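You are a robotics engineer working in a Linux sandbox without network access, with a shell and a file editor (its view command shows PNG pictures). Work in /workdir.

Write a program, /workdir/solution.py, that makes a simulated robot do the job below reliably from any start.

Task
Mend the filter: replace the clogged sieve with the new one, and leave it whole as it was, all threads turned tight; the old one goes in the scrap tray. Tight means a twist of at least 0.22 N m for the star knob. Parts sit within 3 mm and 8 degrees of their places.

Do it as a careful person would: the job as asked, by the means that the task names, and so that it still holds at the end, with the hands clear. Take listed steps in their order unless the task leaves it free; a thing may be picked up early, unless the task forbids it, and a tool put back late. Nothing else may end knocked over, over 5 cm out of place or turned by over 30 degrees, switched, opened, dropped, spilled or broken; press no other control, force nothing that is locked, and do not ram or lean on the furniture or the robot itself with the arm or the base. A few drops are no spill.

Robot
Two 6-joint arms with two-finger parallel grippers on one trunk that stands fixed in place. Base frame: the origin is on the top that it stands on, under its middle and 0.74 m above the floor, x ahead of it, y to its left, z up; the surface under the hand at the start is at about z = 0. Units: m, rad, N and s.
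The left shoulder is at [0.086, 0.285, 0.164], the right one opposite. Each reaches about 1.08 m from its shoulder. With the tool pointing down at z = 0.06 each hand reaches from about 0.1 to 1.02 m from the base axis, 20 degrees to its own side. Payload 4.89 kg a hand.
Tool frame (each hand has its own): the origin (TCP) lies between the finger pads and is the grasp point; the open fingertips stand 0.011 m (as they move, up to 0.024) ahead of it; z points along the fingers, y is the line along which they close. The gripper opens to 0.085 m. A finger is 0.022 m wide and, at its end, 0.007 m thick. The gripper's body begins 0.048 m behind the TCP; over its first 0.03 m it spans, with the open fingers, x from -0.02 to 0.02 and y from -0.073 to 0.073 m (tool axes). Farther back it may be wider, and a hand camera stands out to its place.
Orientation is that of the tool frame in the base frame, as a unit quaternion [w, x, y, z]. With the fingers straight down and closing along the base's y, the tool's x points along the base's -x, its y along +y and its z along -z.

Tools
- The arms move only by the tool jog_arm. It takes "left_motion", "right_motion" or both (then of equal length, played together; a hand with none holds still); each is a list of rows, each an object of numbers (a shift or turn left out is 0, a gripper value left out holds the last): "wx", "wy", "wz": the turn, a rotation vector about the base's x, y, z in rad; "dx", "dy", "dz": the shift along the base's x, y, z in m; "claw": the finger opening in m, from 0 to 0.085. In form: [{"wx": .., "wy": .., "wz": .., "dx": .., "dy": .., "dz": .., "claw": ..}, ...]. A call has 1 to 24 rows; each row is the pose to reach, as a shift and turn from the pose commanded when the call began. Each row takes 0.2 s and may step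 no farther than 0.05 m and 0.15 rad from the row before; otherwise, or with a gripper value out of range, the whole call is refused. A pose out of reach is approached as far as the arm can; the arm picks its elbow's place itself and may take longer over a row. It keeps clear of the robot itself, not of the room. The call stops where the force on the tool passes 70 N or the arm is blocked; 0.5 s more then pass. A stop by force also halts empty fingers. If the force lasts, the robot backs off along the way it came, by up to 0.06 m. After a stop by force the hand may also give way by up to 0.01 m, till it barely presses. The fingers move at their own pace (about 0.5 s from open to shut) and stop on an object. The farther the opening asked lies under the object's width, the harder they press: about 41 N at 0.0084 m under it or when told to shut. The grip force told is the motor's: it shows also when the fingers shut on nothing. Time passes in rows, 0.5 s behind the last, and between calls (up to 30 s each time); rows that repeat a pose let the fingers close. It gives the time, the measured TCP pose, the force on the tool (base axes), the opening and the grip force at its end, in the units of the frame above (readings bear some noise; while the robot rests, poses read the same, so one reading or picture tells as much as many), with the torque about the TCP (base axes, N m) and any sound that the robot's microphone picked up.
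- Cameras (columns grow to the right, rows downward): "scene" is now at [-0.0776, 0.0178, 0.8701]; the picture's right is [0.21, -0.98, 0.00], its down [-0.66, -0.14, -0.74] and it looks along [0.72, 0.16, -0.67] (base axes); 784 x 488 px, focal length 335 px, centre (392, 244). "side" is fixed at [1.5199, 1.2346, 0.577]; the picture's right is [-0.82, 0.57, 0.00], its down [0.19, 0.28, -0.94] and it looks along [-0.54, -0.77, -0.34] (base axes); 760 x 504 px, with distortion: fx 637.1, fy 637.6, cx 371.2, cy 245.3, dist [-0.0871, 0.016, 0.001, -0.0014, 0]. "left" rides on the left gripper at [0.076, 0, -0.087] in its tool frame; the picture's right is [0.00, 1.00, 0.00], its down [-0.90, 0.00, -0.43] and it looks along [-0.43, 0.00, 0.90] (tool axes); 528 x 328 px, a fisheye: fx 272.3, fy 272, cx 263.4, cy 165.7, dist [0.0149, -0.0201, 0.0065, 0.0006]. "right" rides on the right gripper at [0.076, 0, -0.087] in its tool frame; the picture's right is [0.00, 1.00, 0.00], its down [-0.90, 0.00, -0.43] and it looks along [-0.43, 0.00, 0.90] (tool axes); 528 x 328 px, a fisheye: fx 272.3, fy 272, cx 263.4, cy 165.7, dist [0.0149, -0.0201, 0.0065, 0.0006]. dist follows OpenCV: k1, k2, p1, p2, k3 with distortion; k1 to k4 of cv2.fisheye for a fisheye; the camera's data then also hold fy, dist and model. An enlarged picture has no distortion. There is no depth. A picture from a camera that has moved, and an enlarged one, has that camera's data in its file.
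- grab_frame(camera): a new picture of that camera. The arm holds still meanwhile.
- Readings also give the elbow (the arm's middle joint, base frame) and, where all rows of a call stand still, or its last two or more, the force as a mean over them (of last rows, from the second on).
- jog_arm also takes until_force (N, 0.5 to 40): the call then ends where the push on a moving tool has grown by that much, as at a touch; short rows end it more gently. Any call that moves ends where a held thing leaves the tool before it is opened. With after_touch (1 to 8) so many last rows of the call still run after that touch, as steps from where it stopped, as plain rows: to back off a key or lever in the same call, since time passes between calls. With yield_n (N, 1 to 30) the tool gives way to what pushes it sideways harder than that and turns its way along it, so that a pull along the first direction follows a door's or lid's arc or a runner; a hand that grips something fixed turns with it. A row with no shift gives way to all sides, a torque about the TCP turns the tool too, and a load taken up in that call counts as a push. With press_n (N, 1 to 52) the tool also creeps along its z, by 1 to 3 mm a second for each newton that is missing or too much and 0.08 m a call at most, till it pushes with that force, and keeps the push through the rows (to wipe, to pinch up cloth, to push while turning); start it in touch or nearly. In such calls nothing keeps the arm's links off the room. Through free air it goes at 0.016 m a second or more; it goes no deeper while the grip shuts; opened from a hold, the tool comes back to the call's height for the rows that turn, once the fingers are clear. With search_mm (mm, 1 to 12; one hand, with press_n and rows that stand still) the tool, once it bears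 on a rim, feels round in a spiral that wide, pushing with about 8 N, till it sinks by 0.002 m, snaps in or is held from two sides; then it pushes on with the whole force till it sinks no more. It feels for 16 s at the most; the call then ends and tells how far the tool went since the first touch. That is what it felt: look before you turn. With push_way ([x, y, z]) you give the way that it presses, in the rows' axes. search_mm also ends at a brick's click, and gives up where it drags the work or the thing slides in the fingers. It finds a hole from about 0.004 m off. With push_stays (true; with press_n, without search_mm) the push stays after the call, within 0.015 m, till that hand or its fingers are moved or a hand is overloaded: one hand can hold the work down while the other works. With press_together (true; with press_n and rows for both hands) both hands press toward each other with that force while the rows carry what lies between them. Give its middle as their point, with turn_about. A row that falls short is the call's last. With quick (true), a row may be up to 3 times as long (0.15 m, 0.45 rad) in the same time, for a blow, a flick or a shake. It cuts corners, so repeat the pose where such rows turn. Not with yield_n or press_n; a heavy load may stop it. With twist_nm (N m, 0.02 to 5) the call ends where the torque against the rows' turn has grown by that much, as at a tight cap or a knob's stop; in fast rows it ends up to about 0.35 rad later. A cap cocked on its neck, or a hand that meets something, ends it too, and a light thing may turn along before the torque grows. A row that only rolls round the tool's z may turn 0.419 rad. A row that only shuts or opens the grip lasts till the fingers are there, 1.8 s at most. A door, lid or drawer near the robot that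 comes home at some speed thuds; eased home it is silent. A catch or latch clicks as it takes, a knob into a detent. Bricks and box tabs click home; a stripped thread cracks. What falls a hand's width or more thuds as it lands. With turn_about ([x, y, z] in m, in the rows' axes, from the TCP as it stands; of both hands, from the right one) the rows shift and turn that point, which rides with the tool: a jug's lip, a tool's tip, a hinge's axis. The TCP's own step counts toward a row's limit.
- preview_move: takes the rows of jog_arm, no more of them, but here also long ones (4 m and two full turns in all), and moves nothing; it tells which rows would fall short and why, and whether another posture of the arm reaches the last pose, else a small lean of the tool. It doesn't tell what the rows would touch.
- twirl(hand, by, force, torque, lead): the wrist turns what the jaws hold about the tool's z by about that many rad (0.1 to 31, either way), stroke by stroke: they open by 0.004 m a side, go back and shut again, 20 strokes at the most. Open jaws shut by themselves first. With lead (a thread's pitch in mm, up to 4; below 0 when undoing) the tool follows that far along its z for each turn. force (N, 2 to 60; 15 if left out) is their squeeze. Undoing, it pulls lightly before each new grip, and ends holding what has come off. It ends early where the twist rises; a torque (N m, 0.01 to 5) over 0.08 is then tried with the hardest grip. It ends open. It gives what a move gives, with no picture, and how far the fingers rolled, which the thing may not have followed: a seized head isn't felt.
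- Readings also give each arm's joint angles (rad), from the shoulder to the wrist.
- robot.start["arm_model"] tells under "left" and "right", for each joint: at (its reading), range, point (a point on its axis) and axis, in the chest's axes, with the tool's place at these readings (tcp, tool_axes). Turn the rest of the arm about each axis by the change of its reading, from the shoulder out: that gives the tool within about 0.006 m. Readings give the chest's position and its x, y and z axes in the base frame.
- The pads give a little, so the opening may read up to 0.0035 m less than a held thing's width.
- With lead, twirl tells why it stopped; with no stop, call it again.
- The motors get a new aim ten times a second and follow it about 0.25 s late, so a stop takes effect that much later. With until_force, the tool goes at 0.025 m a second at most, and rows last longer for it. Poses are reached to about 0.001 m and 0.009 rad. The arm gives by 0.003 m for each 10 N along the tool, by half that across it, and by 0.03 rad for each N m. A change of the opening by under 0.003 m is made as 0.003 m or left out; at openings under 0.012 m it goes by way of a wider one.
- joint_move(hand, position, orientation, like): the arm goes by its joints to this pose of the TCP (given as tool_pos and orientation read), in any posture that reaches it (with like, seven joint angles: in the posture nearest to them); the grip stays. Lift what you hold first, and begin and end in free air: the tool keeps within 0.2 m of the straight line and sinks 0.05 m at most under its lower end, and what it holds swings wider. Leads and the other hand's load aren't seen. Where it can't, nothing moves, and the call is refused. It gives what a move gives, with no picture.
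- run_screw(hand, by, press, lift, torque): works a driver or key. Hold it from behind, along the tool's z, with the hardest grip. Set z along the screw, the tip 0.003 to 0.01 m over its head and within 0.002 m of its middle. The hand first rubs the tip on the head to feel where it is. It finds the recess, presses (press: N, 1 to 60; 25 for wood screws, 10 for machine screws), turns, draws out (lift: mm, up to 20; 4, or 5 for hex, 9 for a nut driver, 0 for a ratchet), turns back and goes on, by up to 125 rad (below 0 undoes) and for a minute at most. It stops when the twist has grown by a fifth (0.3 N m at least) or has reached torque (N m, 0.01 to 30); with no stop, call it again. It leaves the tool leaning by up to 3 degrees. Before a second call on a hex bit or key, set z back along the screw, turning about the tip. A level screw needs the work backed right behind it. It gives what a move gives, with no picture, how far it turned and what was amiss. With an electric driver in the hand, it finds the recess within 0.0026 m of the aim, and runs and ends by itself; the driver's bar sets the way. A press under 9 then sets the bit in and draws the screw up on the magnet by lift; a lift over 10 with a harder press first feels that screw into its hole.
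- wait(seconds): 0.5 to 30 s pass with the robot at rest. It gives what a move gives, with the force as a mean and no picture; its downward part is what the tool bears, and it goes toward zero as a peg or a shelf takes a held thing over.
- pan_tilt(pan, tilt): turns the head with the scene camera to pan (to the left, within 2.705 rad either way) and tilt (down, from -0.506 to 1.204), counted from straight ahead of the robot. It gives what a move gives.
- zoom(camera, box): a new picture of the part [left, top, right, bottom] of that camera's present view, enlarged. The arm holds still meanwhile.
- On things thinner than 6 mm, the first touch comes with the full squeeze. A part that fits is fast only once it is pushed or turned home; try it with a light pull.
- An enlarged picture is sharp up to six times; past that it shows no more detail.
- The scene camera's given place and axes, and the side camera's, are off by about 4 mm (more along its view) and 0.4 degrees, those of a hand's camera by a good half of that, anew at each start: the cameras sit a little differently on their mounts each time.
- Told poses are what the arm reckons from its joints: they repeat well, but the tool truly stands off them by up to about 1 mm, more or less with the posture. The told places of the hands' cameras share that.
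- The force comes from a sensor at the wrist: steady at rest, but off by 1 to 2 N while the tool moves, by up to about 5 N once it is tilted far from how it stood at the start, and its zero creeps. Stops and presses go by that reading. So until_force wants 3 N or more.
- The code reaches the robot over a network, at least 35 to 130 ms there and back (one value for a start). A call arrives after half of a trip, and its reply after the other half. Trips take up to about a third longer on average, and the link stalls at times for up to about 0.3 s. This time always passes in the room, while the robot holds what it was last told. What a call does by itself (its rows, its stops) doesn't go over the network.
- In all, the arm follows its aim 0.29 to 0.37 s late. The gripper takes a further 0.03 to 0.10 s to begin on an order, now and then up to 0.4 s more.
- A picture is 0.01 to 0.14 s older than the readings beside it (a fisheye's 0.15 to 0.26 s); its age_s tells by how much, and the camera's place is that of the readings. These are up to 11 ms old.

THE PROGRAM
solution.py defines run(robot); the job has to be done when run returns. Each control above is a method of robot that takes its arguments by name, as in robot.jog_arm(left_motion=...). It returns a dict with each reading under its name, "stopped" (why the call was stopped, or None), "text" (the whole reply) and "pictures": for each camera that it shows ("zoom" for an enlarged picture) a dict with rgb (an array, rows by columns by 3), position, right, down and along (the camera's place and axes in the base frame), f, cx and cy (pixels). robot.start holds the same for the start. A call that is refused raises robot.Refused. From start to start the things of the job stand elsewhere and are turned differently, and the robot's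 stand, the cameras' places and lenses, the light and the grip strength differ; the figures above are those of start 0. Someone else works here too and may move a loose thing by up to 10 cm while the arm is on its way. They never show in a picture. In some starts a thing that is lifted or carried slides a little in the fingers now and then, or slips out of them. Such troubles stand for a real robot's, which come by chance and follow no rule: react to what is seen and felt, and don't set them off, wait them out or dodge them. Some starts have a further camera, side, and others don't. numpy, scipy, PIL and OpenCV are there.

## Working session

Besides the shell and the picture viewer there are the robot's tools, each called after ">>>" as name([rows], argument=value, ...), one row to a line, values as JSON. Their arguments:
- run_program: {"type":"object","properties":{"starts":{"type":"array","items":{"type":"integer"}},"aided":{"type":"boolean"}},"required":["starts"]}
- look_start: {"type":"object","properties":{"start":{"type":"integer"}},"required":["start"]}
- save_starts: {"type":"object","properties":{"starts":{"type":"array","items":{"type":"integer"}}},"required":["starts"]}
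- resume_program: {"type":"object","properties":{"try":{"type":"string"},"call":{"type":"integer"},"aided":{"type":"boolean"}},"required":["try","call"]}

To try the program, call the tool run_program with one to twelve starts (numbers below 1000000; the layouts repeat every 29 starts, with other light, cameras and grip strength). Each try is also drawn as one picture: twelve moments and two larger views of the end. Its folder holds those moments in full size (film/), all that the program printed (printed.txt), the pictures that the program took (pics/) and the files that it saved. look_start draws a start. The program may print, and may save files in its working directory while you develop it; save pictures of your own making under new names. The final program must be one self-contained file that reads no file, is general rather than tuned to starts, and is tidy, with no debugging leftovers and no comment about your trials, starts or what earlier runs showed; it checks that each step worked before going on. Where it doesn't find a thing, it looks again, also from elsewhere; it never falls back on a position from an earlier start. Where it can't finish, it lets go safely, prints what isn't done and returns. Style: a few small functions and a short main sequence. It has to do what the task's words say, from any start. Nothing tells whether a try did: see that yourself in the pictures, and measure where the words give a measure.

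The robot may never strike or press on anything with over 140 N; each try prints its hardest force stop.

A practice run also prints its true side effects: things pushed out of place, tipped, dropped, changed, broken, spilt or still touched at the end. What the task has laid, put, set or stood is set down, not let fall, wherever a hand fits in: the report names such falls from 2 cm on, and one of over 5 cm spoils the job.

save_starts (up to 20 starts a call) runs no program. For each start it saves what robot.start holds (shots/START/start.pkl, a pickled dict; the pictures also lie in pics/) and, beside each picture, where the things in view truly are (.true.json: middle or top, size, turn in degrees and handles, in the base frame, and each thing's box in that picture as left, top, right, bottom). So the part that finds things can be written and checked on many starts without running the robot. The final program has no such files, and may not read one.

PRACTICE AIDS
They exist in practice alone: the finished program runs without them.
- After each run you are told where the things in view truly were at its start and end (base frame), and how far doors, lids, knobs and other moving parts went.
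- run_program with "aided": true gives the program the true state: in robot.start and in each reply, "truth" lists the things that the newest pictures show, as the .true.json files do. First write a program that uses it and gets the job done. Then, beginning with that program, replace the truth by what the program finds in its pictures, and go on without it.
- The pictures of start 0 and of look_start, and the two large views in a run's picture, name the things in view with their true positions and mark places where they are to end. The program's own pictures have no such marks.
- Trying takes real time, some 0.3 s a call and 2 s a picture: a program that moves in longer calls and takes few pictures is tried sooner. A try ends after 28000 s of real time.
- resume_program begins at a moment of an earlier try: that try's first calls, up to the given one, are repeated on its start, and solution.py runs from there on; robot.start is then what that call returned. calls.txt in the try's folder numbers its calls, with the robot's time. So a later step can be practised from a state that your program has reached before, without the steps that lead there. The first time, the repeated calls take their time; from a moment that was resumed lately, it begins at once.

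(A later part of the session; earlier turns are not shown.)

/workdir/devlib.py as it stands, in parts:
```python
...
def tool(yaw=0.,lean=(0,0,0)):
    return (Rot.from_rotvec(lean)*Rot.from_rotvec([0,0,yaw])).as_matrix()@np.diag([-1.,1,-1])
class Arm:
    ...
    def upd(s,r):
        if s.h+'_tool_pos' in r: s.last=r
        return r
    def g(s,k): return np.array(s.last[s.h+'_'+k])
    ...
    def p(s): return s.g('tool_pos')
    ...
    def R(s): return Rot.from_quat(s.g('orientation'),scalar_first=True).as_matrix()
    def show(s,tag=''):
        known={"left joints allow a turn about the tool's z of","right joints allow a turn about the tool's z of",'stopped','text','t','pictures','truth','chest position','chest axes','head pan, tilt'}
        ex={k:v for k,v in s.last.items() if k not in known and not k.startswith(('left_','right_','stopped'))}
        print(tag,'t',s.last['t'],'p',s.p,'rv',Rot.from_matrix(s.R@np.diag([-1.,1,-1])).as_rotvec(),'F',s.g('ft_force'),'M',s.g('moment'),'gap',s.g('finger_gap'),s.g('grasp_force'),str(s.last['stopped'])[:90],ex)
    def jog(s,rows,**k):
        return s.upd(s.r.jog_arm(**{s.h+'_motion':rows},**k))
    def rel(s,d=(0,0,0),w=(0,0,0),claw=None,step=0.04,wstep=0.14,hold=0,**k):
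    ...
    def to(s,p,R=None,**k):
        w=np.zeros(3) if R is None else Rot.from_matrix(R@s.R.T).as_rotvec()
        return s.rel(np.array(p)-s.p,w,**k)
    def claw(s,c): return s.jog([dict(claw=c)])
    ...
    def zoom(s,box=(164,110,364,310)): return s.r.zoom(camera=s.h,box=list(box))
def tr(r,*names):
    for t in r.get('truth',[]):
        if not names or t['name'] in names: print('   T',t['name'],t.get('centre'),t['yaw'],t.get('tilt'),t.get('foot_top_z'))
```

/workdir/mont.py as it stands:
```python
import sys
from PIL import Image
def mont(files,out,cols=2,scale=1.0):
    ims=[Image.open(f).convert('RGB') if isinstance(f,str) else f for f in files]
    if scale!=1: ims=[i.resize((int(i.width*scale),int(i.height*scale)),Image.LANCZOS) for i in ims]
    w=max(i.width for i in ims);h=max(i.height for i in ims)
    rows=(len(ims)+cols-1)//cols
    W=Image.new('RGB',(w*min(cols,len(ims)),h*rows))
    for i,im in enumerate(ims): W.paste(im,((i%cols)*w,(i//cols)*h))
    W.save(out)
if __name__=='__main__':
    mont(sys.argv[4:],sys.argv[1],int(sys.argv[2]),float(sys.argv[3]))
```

View /workdir/view/a.png

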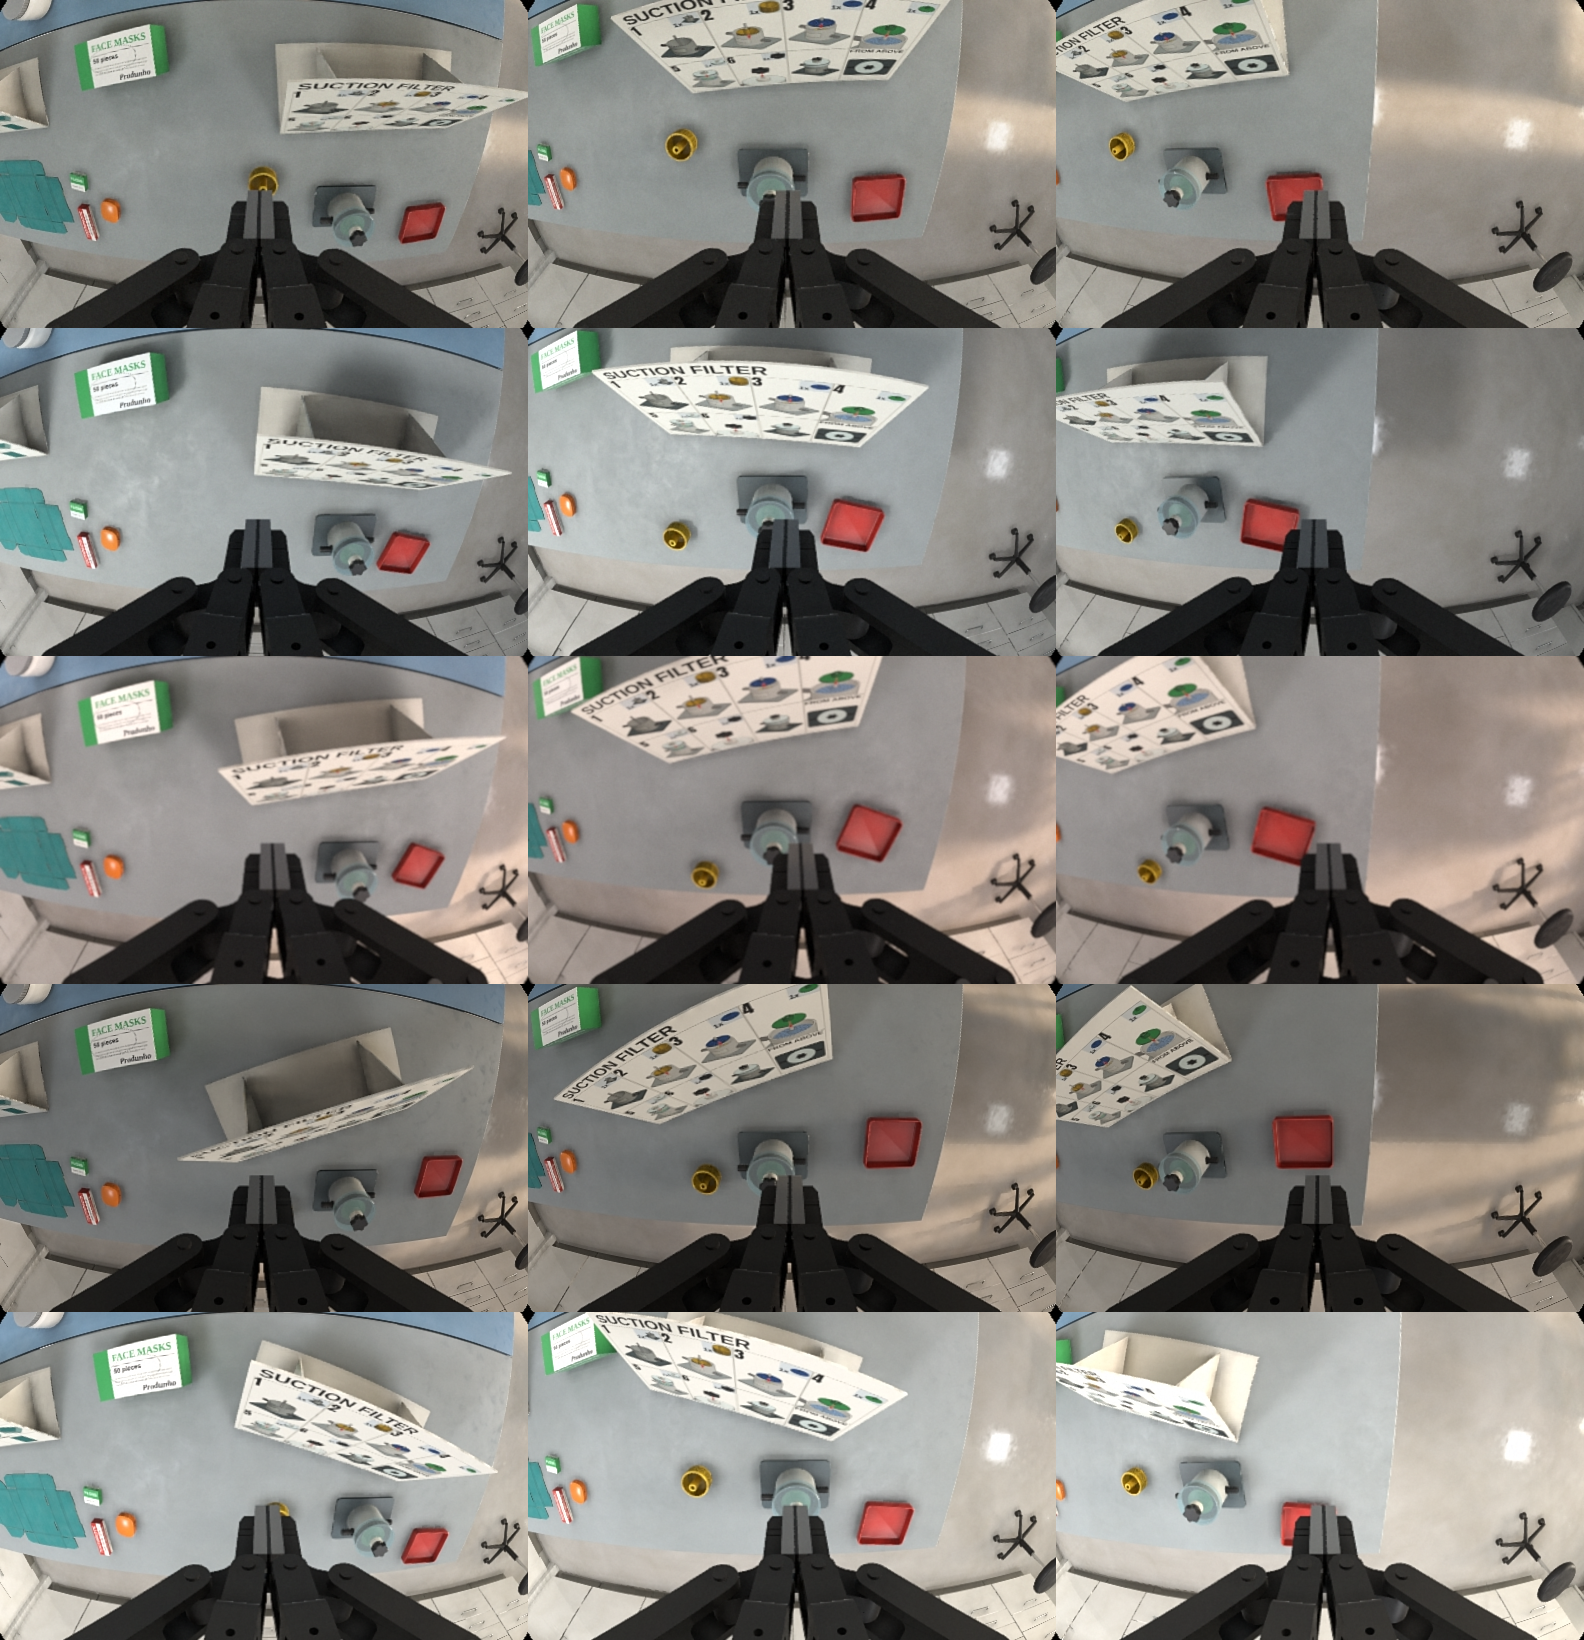

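View /workdir/view/b.png

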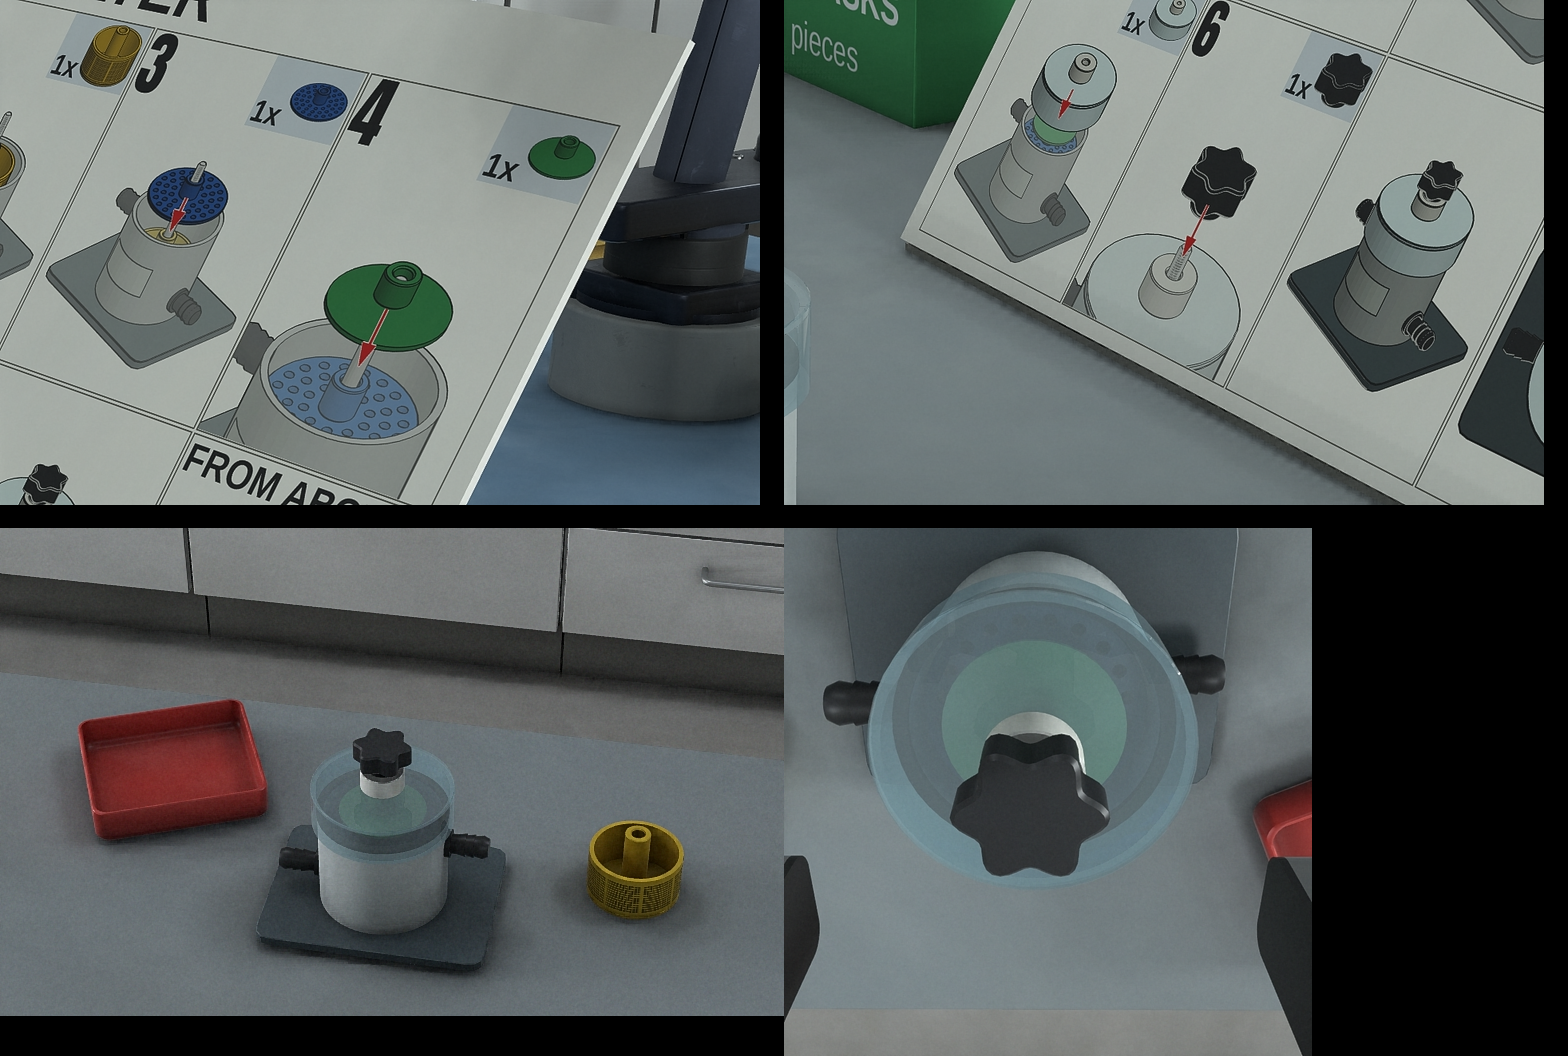

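```bash
cd /workdir; cat > e1.py <<'E'
def run(robot):
    import sys
    sys.stdout=open('log.txt','w')
    a=Arm(robot,'left')
    a.rel((0,0,0.02));a.to([0.859,0.2113,0.18],tool(0));a.show()
    robot.zoom(camera='side', box=[290,130,420,260])
    a.rel(w=(0,0,1.57));robot.zoom(camera='side', box=[270,110,440,280]);a.rel(w=(0,0,-1.57))
    a.to([0.859,0.2113,0.175],tool(0));a.show()
    a.rel((0,0,-0.02),step=0.002,until_force=3);a.show('touch');tr(a.zoom(),'star knob')
    for i in range(9):
        r=a.upd(robot.twirl(hand='left',by=6.283,force=15,lead=1.5,torque=0.35));a.show('twirl');print(r['stopped'])
        tr(a.zoom(),'star knob','suction filter')
        if r['stopped']: break
    print(r['text'])
    a.claw(0);a.show('grip')
    for i in range(6):
        a.rel(w=(0,0,-0.01),hold=2);a.show('turn')
    tr(a.zoom(),'star knob','suction filter')
    sys.stdout.flush()
E
cat devlib.py e1.py > solution.py
```

```text
(no output)
```

>>> resume_program(try="runs/005_start2", call=31, aided=true)

```text
start 2: the program ran to its end; ended at 457 s after 29 calls; force stops 0; side effects: wj filter knob is still touched; picture: runs/009_start2/film.png
truly, at the start (base frame, m): new sieve middle [0.906, 0.037, 0.026], turned -34.0 degrees; coarse strainer middle [0.86, 0.21, 0.075], turned 90.0 degrees; splash baffle middle [0.86, 0.21, 0.093], turned 90.0 degrees; filter lid middle [0.86, 0.21, 0.099], turned 90.0 degrees; star knob middle [0.86, 0.21, 0.131], turned 90.0 degrees; scrap tray top [0.962, 0.396, 0.004], turned 115.0 degrees; leaflet middle [0.513, 0.154, 0.133], turned 92.0 degrees; mask box middle [0.48, -0.29, 0.04], turned 94.0 degrees
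truly, at the end (base frame, m): new sieve middle [0.906, 0.037, 0.026], turned -34.0 degrees; coarse strainer middle [0.856, 0.21, 0.075], turned 89.0 degrees; splash baffle middle [0.856, 0.21, 0.093], turned 89.0 degrees; filter lid middle [0.856, 0.21, 0.099], turned 89.0 degrees; star knob middle [0.856, 0.21, 0.131], turned -18.0 degrees; clogged sieve middle [0.856, 0.21, 0.04], turned 89.0 degrees; scrap tray top [0.962, 0.396, 0.004], turned 115.0 degrees; suction filter middle [0.856, 0.21, 0.067], turned 89.0 degrees; scrap tray middle [0.962, 0.396, 0.014], turned 115.0 degrees; leaflet middle [0.513, 0.154, 0.133], turned 92.0 degrees; mask box middle [0.48, -0.29, 0.04], turned 94.0 degrees
```

```bash
cd /workdir; d=$(ls -d runs/*/ | tail -1); echo $d; ls $d; cat $d/log.txt | cut -c1-250 | grep -v '^right_\|^left_\|^chest'; python3 mont.py view/a.png 2 1 $(ls $d/pics/*zoom.png | head -2)
```

```text
runs/009_start2/
calls.txt
film
film.png
log.txt
pics
printed.txt
solution.py
 t 233.1 p [0.8592 0.2115 0.1799] rv [0.004 0.004 0.002] F [-0.3 -0.7 -0.4] M [ 0.1  -0.05  0.  ] gap 0.0357 31.6 None {}
 t 240.6 p [0.8591 0.2114 0.1753] rv [ 0.    -0.006 -0.006] F [-0.1 -0.3 -0.3] M [ 0.06 -0.01  0.01] gap 0.0357 31.8 None {}
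touch t 243.0 p [0.8592 0.2111 0.1613] rv [ 0.    -0.006 -0.006] F [-0.5 -0.9 -0.1] M [ 0.04 -0.11  0.  ] gap 0.0357 31.6 stopped in row 9 (left hand): the force on the tool changed by as much as was asked; the c {}
   T star knob [0.858, 0.21, 0.138] 0.0 0 [0.127, 0.149]
twirl t 273.5 p [0.8587 0.2109 0.1612] rv [ 0.008 -0.008 -0.002] F [ 0.2 -0.6 -0.2] M [ 0.08  0.05 -0.01] gap 0.0541 0.1 None {'fingers rolled': 6.283, 'strokes': 4}
None
   T star knob [0.858, 0.21, 0.137] 0.0 0 [0.126, 0.147]
   T suction filter [0.858, 0.21, 0.067] 90.0 0 [0.0, 0.134]
twirl t 304.1 p [0.8584 0.2109 0.1602] rv [ 0.006 -0.016  0.006] F [-0.1 -0.5 -0.3] M [ 0.07 -0.01 -0.02] gap 0.0541 0.0 None {'fingers rolled': 6.283, 'strokes': 4}
None
   T star knob [0.858, 0.21, 0.136] 0.0 0 [0.125, 0.146]
   T suction filter [0.858, 0.21, 0.067] 90.0 0 [0.0, 0.134]
twirl t 336.2 p [0.8581 0.211  0.1597] rv [ 0.006 -0.014  0.006] F [-0.2 -0.4 -0.3] M [ 0.06 -0.03 -0.01] gap 0.0541 0.0 None {'fingers rolled': 6.283, 'strokes': 4}
None
   T star knob [0.858, 0.21, 0.134] 0.0 0 [0.124, 0.145]
   T suction filter [0.858, 0.21, 0.067] 90.0 0 [0.0, 0.134]
twirl t 368.0 p [0.8579 0.2108 0.159 ] rv [ 0.008 -0.014  0.004] F [ 0.2 -0.7 -0.4] M [0.13 0.05 0.01] gap 0.0541 0.0 None {'fingers rolled': 6.283, 'strokes': 4}
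None
   T star knob [0.858, 0.21, 0.133] 0.0 0 [0.123, 0.144]
   T suction filter [0.858, 0.21, 0.067] 90.0 0 [0.0, 0.134]
twirl t 398.6 p [0.8576 0.2107 0.1587] rv [ 0.012 -0.012  0.012] F [ 0.5 -0.8 -0.4] M [0.12 0.08 0.01] gap 0.0541 0.0 None {'fingers rolled': 6.283, 'strokes': 4}
None
   T star knob [0.857, 0.21, 0.132] 1.0 0 [0.121, 0.142]
   T suction filter [0.857, 0.21, 0.067] 90.0 0 [0.0, 0.134]
twirl t 446.9 p [0.8565 0.2109 0.1585] rv [ 0.0045 -0.0204  1.7137] F [ 0.  -0.1 -0.4] M [0.03 0.01 0.01] gap 0.0541 0.0 the twist at the wrist rose to the torque asked for {'fingers rolled': 6.021, 'strokes': 5}
the twist at the wrist rose to the torque asked for
   T star knob [0.857, 0.21, 0.131] -14.0 0 [0.12, 0.141]
   T suction filter [0.857, 0.21, 0.067] 90.0 0 [0.0, 0.134]
t: 446.9
head pan, tilt: [0.182, 0.684]
fingers rolled: 6.021
strokes: 5
stopped: the twist at the wrist rose to the torque asked for
grip t 448.9 p [0.8565 0.2109 0.1588] rv [ 0.0045 -0.0181  1.7193] F [-1.6  0.   1.2] M [-0.07 -0.28  0.15] gap 0.038 32.1 None {}
turn t 450.2 p [0.8563 0.2108 0.1588] rv [ 0.0045 -0.0181  1.7137] F [-3.5 -0.3  1.8] M [ 0.   -0.07  0.37] gap 0.038 31.7 None {}
turn t 451.6 p [0.8562 0.2108 0.1588] rv [ 0.0045 -0.0181  1.7052] F [ 0.7 -0.9 -0.4] M [-0.03 -0.33  0.37] gap 0.038 32.0 None {}
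turn t 452.9 p [0.8561 0.2107 0.1589] rv [ 0.0045 -0.0204  1.6996] F [-1.4 -1.3 -0.5] M [0.06 0.01 0.34] gap 0.038 31.5 None {}
turn t 454.3 p [0.8563 0.2108 0.1589] rv [ 0.0068 -0.0203  1.6911] F [-4.2 -0.8 -0.1] M [0.03 0.05 0.48] gap 0.038 32.2 None {}
turn t 455.7 p [0.8561 0.2107 0.1589] rv [ 0.0068 -0.018   1.6726] F [-1.4 -1.1  0. ] M [-0.08 -0.34  0.46] gap 0.038 32.2 None {}
turn t 457.0 p [0.856  0.2107 0.1589] rv [ 0.0068 -0.0225  1.6683] F [-4.1 -1.5  0.3] M [ 0.04 -0.06  0.44] gap 0.038 31.9 None {}
   T star knob [0.856, 0.21, 0.131] -18.0 0 [0.12, 0.141]
   T suction filter [0.856, 0.21, 0.067] 89.0 0 [0.0, 0.134]
```

View /workdir/view/a.png

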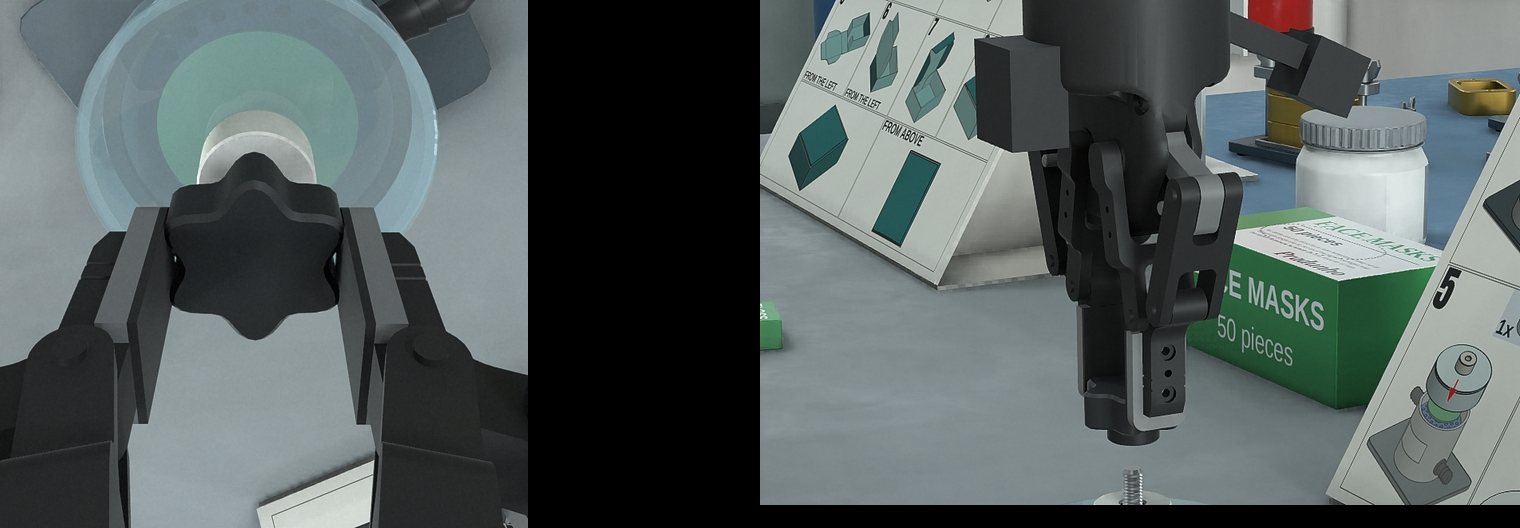

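```bash
cd /workdir; cat > e1.py <<'E'
def T(r,n):
    return [t for t in r['truth'] if t['name']==n][0]
def yaw_of(a): return Rot.from_matrix(a.R@np.diag([-1.,1,-1])).as_rotvec()[2]
def roll(a,ang,dz=0,step=0.4,hold=0,**k):
    n=int(np.ceil(abs(ang)/step));per=int(min(20,2.8//step));
    parts=int(np.ceil(n/per));m=int(np.ceil(n/parts))
    for _ in range(parts):
        rows=[dict(wz=ang*min(i,m)/m/parts,dz=dz*min(i,m)/m/parts) for i in range(1,m+1+hold)]
        r=a.jog(rows,**k)
        if r['stopped']:break
    return r
def run(robot):
    import sys
    sys.stdout=open('log.txt','w')
    a=Arm(robot,'left')
    k=np.array(T(robot.start,'star knob')['centre'])
    a.to([*a.p[:2],0.36]);a.to([0.79,k[1],0.33])
    a.to([*k[:2],0.2],tool(0),claw=0.055)
    y0=np.radians(-150);roll(a,y0)
    a.to([*k[:2],0.153],tool(y0),until_force=4);a.claw(0);a.show('grip')
    for i in range(10):
        a.rel(w=(0,0,0.012),hold=2);print('undo %.3f %.2f'%(yaw_of(a)-y0,a.g('moment')[2]))
    roll(a,y0+4.189-yaw_of(a),0.0008)
    for i in range(12):
        a.show('stroke %d'%i)
        f0=a.g('ft_force')[2]
        a.rel((0,0,0.0015),hold=2);df=a.g('ft_force')[2]-f0;print('pull',df)
        if df>-1.5: break
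        a.rel((0,0,-0.0015),claw=0.055,hold=1);roll(a,-4.189)
        r=a.zoom();tr(r,'star knob');t=T(r,'star knob')
        a.to([*t['centre'][:2],t['centre'][2]+0.0225],tool(y0));a.claw(0);roll(a,4.189,0.0008)
    a.rel((0,0,0.02));r=a.zoom();tr(r,'star knob','suction filter');t=T(r,'suction filter')
    a.to([*t['centre'][:2],0.175],tool(y0+4.189));a.rel((0,0,-0.02),step=0.002,until_force=3);a.show('touch');tr(a.zoom(),'star knob')
    y1=y0+4.189
    for i in range(12):
        r=roll(a,-4.189,-0.0008,step=0.4 if i<7 else 0.08,twist_nm=0.1 if i>=7 else 0.2);a.show('in %d'%i)
        if r['stopped']:break
        a.claw(0.055);roll(a,4.189)
        r=a.zoom();tr(r,'star knob');t=T(r,'star knob')
        a.to([*t['centre'][:2],t['centre'][2]+0.0225],tool(y1));a.claw(0)
    tr(a.zoom(),'star knob','suction filter');y2=yaw_of(a)
    for i in range(40):
        a.rel(w=(0,0,-0.012),hold=2);print('tight %.3f %.2f'%(yaw_of(a)-y2,a.g('moment')[2]),a.g('finger_gap'))
        if a.g('moment')[2]>0.33:break
    tr(a.zoom(),'star knob','suction filter')
    a.claw(0.055);a.rel(hold=3);a.show('open');tr(a.zoom(),'star knob','suction filter');a.claw(0)
    for i in range(14):
        a.rel(w=(0,0,0.012),hold=2);print('undo %.3f %.2f'%(yaw_of(a)-y2,a.g('moment')[2]))
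    tr(a.zoom(),'star knob','suction filter')
    sys.stdout.flush()
E
cat devlib.py e1.py > solution.py
```

```text
(no output)
```

>>> run_program(starts=[0,4,25], aided=true)

```text
start 0: the program ran to its end; ended at 346 s after 226 calls; force stops 0; side effects: wj filter knob is still touched; picture: runs/010_start0/film.png
truly, at the start (base frame, m): new sieve middle [0.781, 0.002, 0.026], turned 71.0 degrees; coarse strainer middle [0.86, 0.21, 0.075], turned 90.0 degrees; splash baffle middle [0.86, 0.21, 0.093], turned 90.0 degrees; filter lid middle [0.86, 0.21, 0.099], turned 90.0 degrees; star knob middle [0.86, 0.21, 0.131], turned 90.0 degrees; scrap tray top [0.926, 0.465, 0.004], turned 94.0 degrees; leaflet middle [0.557, 0.242, 0.133], turned 94.0 degrees; mask box middle [0.48, -0.29, 0.04], turned 94.0 degrees; suction filter middle [0.86, 0.21, 0.067], turned 90.0 degrees
truly, at the end (base frame, m): new sieve middle [0.781, 0.002, 0.026], turned 71.0 degrees; coarse strainer middle [0.858, 0.21, 0.075], turned 82.0 degrees; splash baffle middle [0.858, 0.21, 0.093], turned 82.0 degrees; filter lid middle [0.858, 0.21, 0.099], turned 82.0 degrees; star knob middle [0.858, 0.21, 0.131], turned 74.0 degrees; clogged sieve middle [0.858, 0.21, 0.04], turned 82.0 degrees; scrap tray top [0.926, 0.465, 0.004], turned 94.0 degrees; suction filter middle [0.858, 0.21, 0.067], turned 82.0 degrees; scrap tray middle [0.926, 0.465, 0.014], turned 94.0 degrees; leaflet middle [0.557, 0.242, 0.133], turned 94.0 degrees; mask box middle [0.48, -0.29, 0.04], turned 94.0 degrees

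start 4: the program ran to its end; ended at 152 s after 112 calls; force stops 0; side effects: wj filter knob is still touched; picture: runs/010_start4/film.png
truly, at the start (base frame, m): new sieve middle [0.959, -0.044, 0.026], turned -97.0 degrees; coarse strainer middle [0.86, 0.21, 0.075], turned 90.0 degrees; splash baffle middle [0.86, 0.21, 0.093], turned 90.0 degrees; filter lid middle [0.86, 0.21, 0.099], turned 90.0 degrees; star knob middle [0.86, 0.21, 0.131], turned 90.0 degrees; scrap tray top [0.926, 0.402, 0.004], turned 76.0 degrees; leaflet middle [0.617, 0.2, 0.133], turned 85.0 degrees; mask box middle [0.48, -0.29, 0.04], turned 94.0 degrees
truly, at the end (base frame, m): new sieve middle [0.959, -0.044, 0.026], turned -97.0 degrees; coarse strainer middle [0.859, 0.211, 0.075], turned 36.0 degrees; splash baffle middle [0.859, 0.211, 0.093], turned 36.0 degrees; filter lid middle [0.859, 0.211, 0.099], turned 36.0 degrees; star knob middle [0.859, 0.211, 0.131], turned 34.0 degrees; clogged sieve middle [0.858, 0.211, 0.04], turned 36.0 degrees; scrap tray top [0.926, 0.402, 0.004], turned 76.0 degrees; suction filter middle [0.859, 0.211, 0.067], turned 36.0 degrees; leaflet middle [0.617, 0.2, 0.133], turned 85.0 degrees; scrap tray middle [0.926, 0.402, 0.014], turned 76.0 degrees; mask box middle [0.48, -0.29, 0.04], turned 94.0 degrees

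start 25: the program ran to its end; ended at 297 s after 208 calls; force stops 0; side effects: wj filter knob is still touched; picture: runs/010_start25/film.png
truly, at the start (base frame, m): new sieve middle [0.904, -0.006, 0.026], turned 53.0 degrees; coarse strainer middle [0.86, 0.21, 0.075], turned 90.0 degrees; splash baffle middle [0.86, 0.21, 0.093], turned 90.0 degrees; filter lid middle [0.86, 0.21, 0.099], turned 90.0 degrees; star knob middle [0.86, 0.21, 0.131], turned 90.0 degrees; scrap tray top [0.873, 0.496, 0.004], turned 93.0 degrees; leaflet middle [0.627, 0.27, 0.133], turned 73.0 degrees; mask box middle [0.48, -0.29, 0.04], turned 94.0 degrees; scrap tray middle [0.873, 0.496, 0.014], turned 93.0 degrees
truly, at the end (base frame, m): new sieve middle [0.904, -0.006, 0.026], turned 53.0 degrees; coarse strainer middle [0.858, 0.211, 0.075], turned 90.0 degrees; splash baffle middle [0.858, 0.211, 0.093], turned 90.0 degrees; filter lid middle [0.858, 0.211, 0.099], turned 90.0 degrees; star knob middle [0.858, 0.211, 0.131], turned 87.0 degrees; clogged sieve middle [0.858, 0.211, 0.04], turned 90.0 degrees; scrap tray top [0.873, 0.496, 0.004], turned 93.0 degrees; suction filter middle [0.858, 0.211, 0.067], turned 90.0 degrees; leaflet middle [0.627, 0.27, 0.133], turned 73.0 degrees; scrap tray middle [0.873, 0.496, 0.014], turned 93.0 degrees; mask box middle [0.48, -0.29, 0.04], turned 94.0 degrees
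```

```bash
cd /workdir; cat runs/010_start4/log.txt | cut -c1-170; for s in 0 25; do echo; grep '^undo\|^tight\|^pull' runs/010_start$s/log.txt | cut -c1-25 | tr '\n' ';'; done
```

```text
grip t 12.9 p [0.8598 0.2098 0.1532] rv [-0.0027 -0.     -2.6158] F [ 0.6 -1.4  0.1] M [-0.08 -0.16 -0.07] gap 0.0355 28.9 None {}
undo 0.009 -0.03
undo 0.017 -0.09
undo 0.036 0.04
undo 0.042 -0.08
undo 0.054 0.05
undo 0.067 -0.07
undo 0.079 0.01
undo 0.092 -0.07
undo 0.107 0.05
undo 0.115 -0.07
stroke 0 t 29.7 p [0.86   0.2101 0.1538] rv [0.0022 0.0022 1.5765] F [-0.7  0.1 -0.1] M [ 0.   -0.1  -0.04] gap 0.0355 29.3 None {}
pull -2.8
   T star knob [0.86, 0.21, 0.131] -30.0 0 [0.121, 0.142]
stroke 1 t 42.4 p [0.8596 0.2101 0.1548] rv [-0.0022  0.0089  1.5708] F [ 0.  -0.4 -0.5] M [ 0.02 -0.03 -0.04] gap 0.0355 28.5 None {}
pull -2.6
   T star knob [0.86, 0.21, 0.132] -150.0 0 [0.122, 0.143]
stroke 2 t 55.0 p [0.8593 0.2101 0.1564] rv [-0.0044  0.0044  1.568 ] F [-4.6 -0.2  2.9] M [ 0.06 -0.06 -0.05] gap 0.036 29.0 None {}
pull -3.5
   T star knob [0.859, 0.21, 0.133] 90.0 0 [0.123, 0.144]
stroke 3 t 67.8 p [0.8593 0.2105 0.1574] rv [0.0044 0.0022 1.5765] F [3.3 0.2 0.1] M [ 0.   -0.06 -0.04] gap 0.0355 28.7 None {}
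pull -1.4000000000000001
   T star knob [0.859, 0.209, 0.155] -30.0 0 [0.145, 0.166]
   T suction filter [0.858, 0.209, 0.089] 90.0 0 [0.021, 0.156]
touch t 74.6 p [0.8588 0.2085 0.1577] rv [-0.0022 -0.0022  1.5708] F [  0.   -1.1 -13.7] M [ 0.1  -0.01  0.02] gap 0.036 28.9 stopped in row 10 (left hand): the force on 
   T star knob [0.859, 0.208, 0.134] -30.0 0 [0.124, 0.145]
in 0 t 79.4 p [0.8586 0.2098 0.1572] rv [ 0.0027  0.0027 -2.6177] F [  0.1   1.5 -13.4] M [-0.1  -0.03  0.  ] gap 0.036 28.8 None {}
   T star knob [0.859, 0.211, 0.133] 90.0 0 [0.123, 0.144]
in 1 t 90.1 p [0.859  0.2103 0.155 ] rv [-0.0027  0.0027 -2.624 ] F [-3.9 -2.9 -0.1] M [ 0.07 -0.15  0.05] gap 0.036 28.8 None {}
   T star knob [0.859, 0.211, 0.132] -150.0 0 [0.122, 0.143]
in 2 t 101.1 p [0.8585 0.2103 0.1542] rv [-0.    -0.    -2.624] F [ 1.2 -3.7 -0.7] M [0.1  0.   0.05] gap 0.0355 28.8 None {}
   T star knob [0.859, 0.211, 0.132] -30.0 0 [0.121, 0.142]
in 3 t 112.2 p [0.859  0.2104 0.1538] rv [ 0.0081  0.0054 -2.6196] F [-0.4  0.2 -0.1] M [-0.03 -0.05  0.05] gap 0.0355 28.3 None {}
   T star knob [0.859, 0.211, 0.131] 90.0 0 [0.12, 0.141]
in 4 t 121.3 p [0.8589 0.2106 0.1536] rv [-0.002  -0.002   0.4764] F [ 0.1 -0.2 -0.6] M [-0.21  0.06 -0.29] gap 0.0355 28.6 stopped in row 5 (left hand): the torque grew 
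   T star knob [0.859, 0.211, 0.131] 28.0 0 [0.12, 0.141]
   T suction filter [0.859, 0.211, 0.067] 36.0 0 [0.0, 0.134]
tight 0.016 0.09 0.0355
tight 0.006 0.29 0.0355
tight -0.004 0.29 0.0355
tight -0.012 0.32 0.036
tight -0.025 0.33 0.036
tight -0.037 0.36 0.036
   T star knob [0.859, 0.211, 0.131] 25.0 0 [0.12, 0.141]
   T suction filter [0.859, 0.211, 0.067] 36.0 0 [0.0, 0.134]
open t 131.8 p [0.8589 0.2106 0.1536] rv [ 0.     -0.004   0.4313] F [-0.5  0.  -0.4] M [ 0.01 -0.07  0.01] gap 0.0553 0.1 None {}
   T star knob [0.859, 0.211, 0.131] 25.0 0 [0.12, 0.141]
   T suction filter [0.859, 0.211, 0.067] 36.0 0 [0.0, 0.134]
undo -0.039 -0.11
undo -0.029 -0.25
undo -0.018 -0.26
undo -0.006 -0.17
undo 0.006 -0.20
undo 0.019 -0.18
undo 0.033 -0.23
undo 0.039 -0.20
undo 0.052 -0.20
undo 0.066 -0.11
undo 0.080 -0.17
undo 0.095 -0.14
undo 0.101 -0.09
undo 0.117 -0.10
   T star knob [0.859, 0.211, 0.131] 34.0 0 [0.12, 0.141]
   T suction filter [0.859, 0.211, 0.067] 36.0 0 [0.0, 0.134]

undo 0.013 0.04;undo 0.021 -0.01;undo 0.031 0.00;undo 0.048 -0.01;undo 0.059 0.07;undo 0.067 -0.07;undo 0.084 -0.06;undo 0.092 0.05;undo 0.107 0.01;undo 0.119 0.02;pull -2.9;pull -3.7;pull -1.7;pull -1.7000000000000002;pull -2.9;pull -1.7999999999999998;pull -3.1;pull -1.7999999999999998;pull -0.4;tight -0.002 0.02 0.0356;tight -0.018 0.05 0.0356;tight -0.023 0.16 0.0356;tight -0.039 0.01 0.0356;tight -0.049 -0.04 0.0356;tight -0.066 0.09 0.0356;tight -0.077 -0.22 0.0356;tight -0.085 0.12 0.0356;tight -0.103 -0.14 0.0356;tight -0.110 -0.15 0.036;tight -0.124 0.19 0.036;tight -0.134 0.22 0.036;tight -0.142 0.16 0.036;tight -0.159 0.08 0.036;tight -0.169 -0.08 0.036;tight -0.181 0.21 0.036;tight -0.197 -0.05 0.036;tight -0.203 0.01 0.036;tight -0.217 0.27 0.036;tight -0.230 0.10 0.036;tight -0.246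 -0.15 0.036;tight -0.250 0.24 0.036;tight -0.264 0.20 0.036;tight -0.278 -0.07 0.036;tight -0.290 -0.02 0.036;tight -0.303 0.18 0.036;tight -0.317 -0.04 0.036;tight -0.325 0.26 0.036;tight -0.337 0.10 0.036;tight -0.351 0.24 0.036;tight -0.365 0.08 0.036;tight -0.377 -0.10 0.036;tight -0.385 -0.10 0.036;tight -0.397 0.15 0.036;tight -0.411 0.22 0.036;tight -0.419 0.22 0.036;tight -0.435 0.12 0.036;tight -0.445 0.18 0.036;tight -0.455 -0.03 0.036;tight -0.469 0.23 0.036;undo -0.465 0.02;undo -0.455 -0.17;undo -0.439 -0.10;undo -0.431 0.02;undo -0.417 -0.21;undo -0.413 -0.16;undo -0.399 -0.20;undo -0.387 -0.06;undo -0.373 -0.28;undo -0.361 -0.38;undo -0.347 -0.22;undo -0.333 -0.32;undo -0.327 -0.35;undo -0.315 -0.32;
undo 0.015 -0.06;undo 0.028 0.01;undo 0.040 -0.08;undo 0.052 -0.09;undo 0.063 -0.07;undo 0.079 -0.06;undo 0.088 -0.06;undo 0.105 -0.05;undo 0.113 -0.06;undo 0.130 -0.07;pull -2.8;pull -2.7;pull -2.6;pull -4.0;pull -1.9999999999999998;pull -2.4000000000000004;pull -2.9000000000000004;pull -4.9;pull -0.8;tight -0.004 0.05 0.036;tight -0.021 -0.05 0.036;tight -0.031 0.04 0.036;tight -0.041 0.15 0.036;tight -0.056 0.18 0.036;tight -0.064 0.23 0.036;tight -0.079 0.09 0.036;tight -0.087 0.24 0.036;tight -0.101 0.14 0.036;tight -0.115 0.03 0.036;tight -0.124 0.09 0.036;tight -0.136 0.08 0.036;tight -0.150 0.20 0.036;tight -0.159 0.25 0.036;tight -0.173 0.21 0.036;tight -0.185 0.28 0.036;tight -0.197 0.26 0.036;tight -0.210 0.30 0.036;tight -0.222 0.11 0.036;tight -0.232 0.11 0.036;tight -0.242 0.31 0.036;tight -0.254 0.36 0.036;undo -0.256 -0.10;undo -0.244 -0.26;undo -0.232 -0.12;undo -0.219 -0.20;undo -0.207 -0.28;undo -0.195 -0.29;undo -0.183 -0.17;undo -0.175 -0.20;undo -0.161 -0.08;undo -0.146 -0.07;undo -0.136 -0.04;undo -0.120 -0.08;undo -0.114 -0.23;undo -0.099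 -0.16;
```

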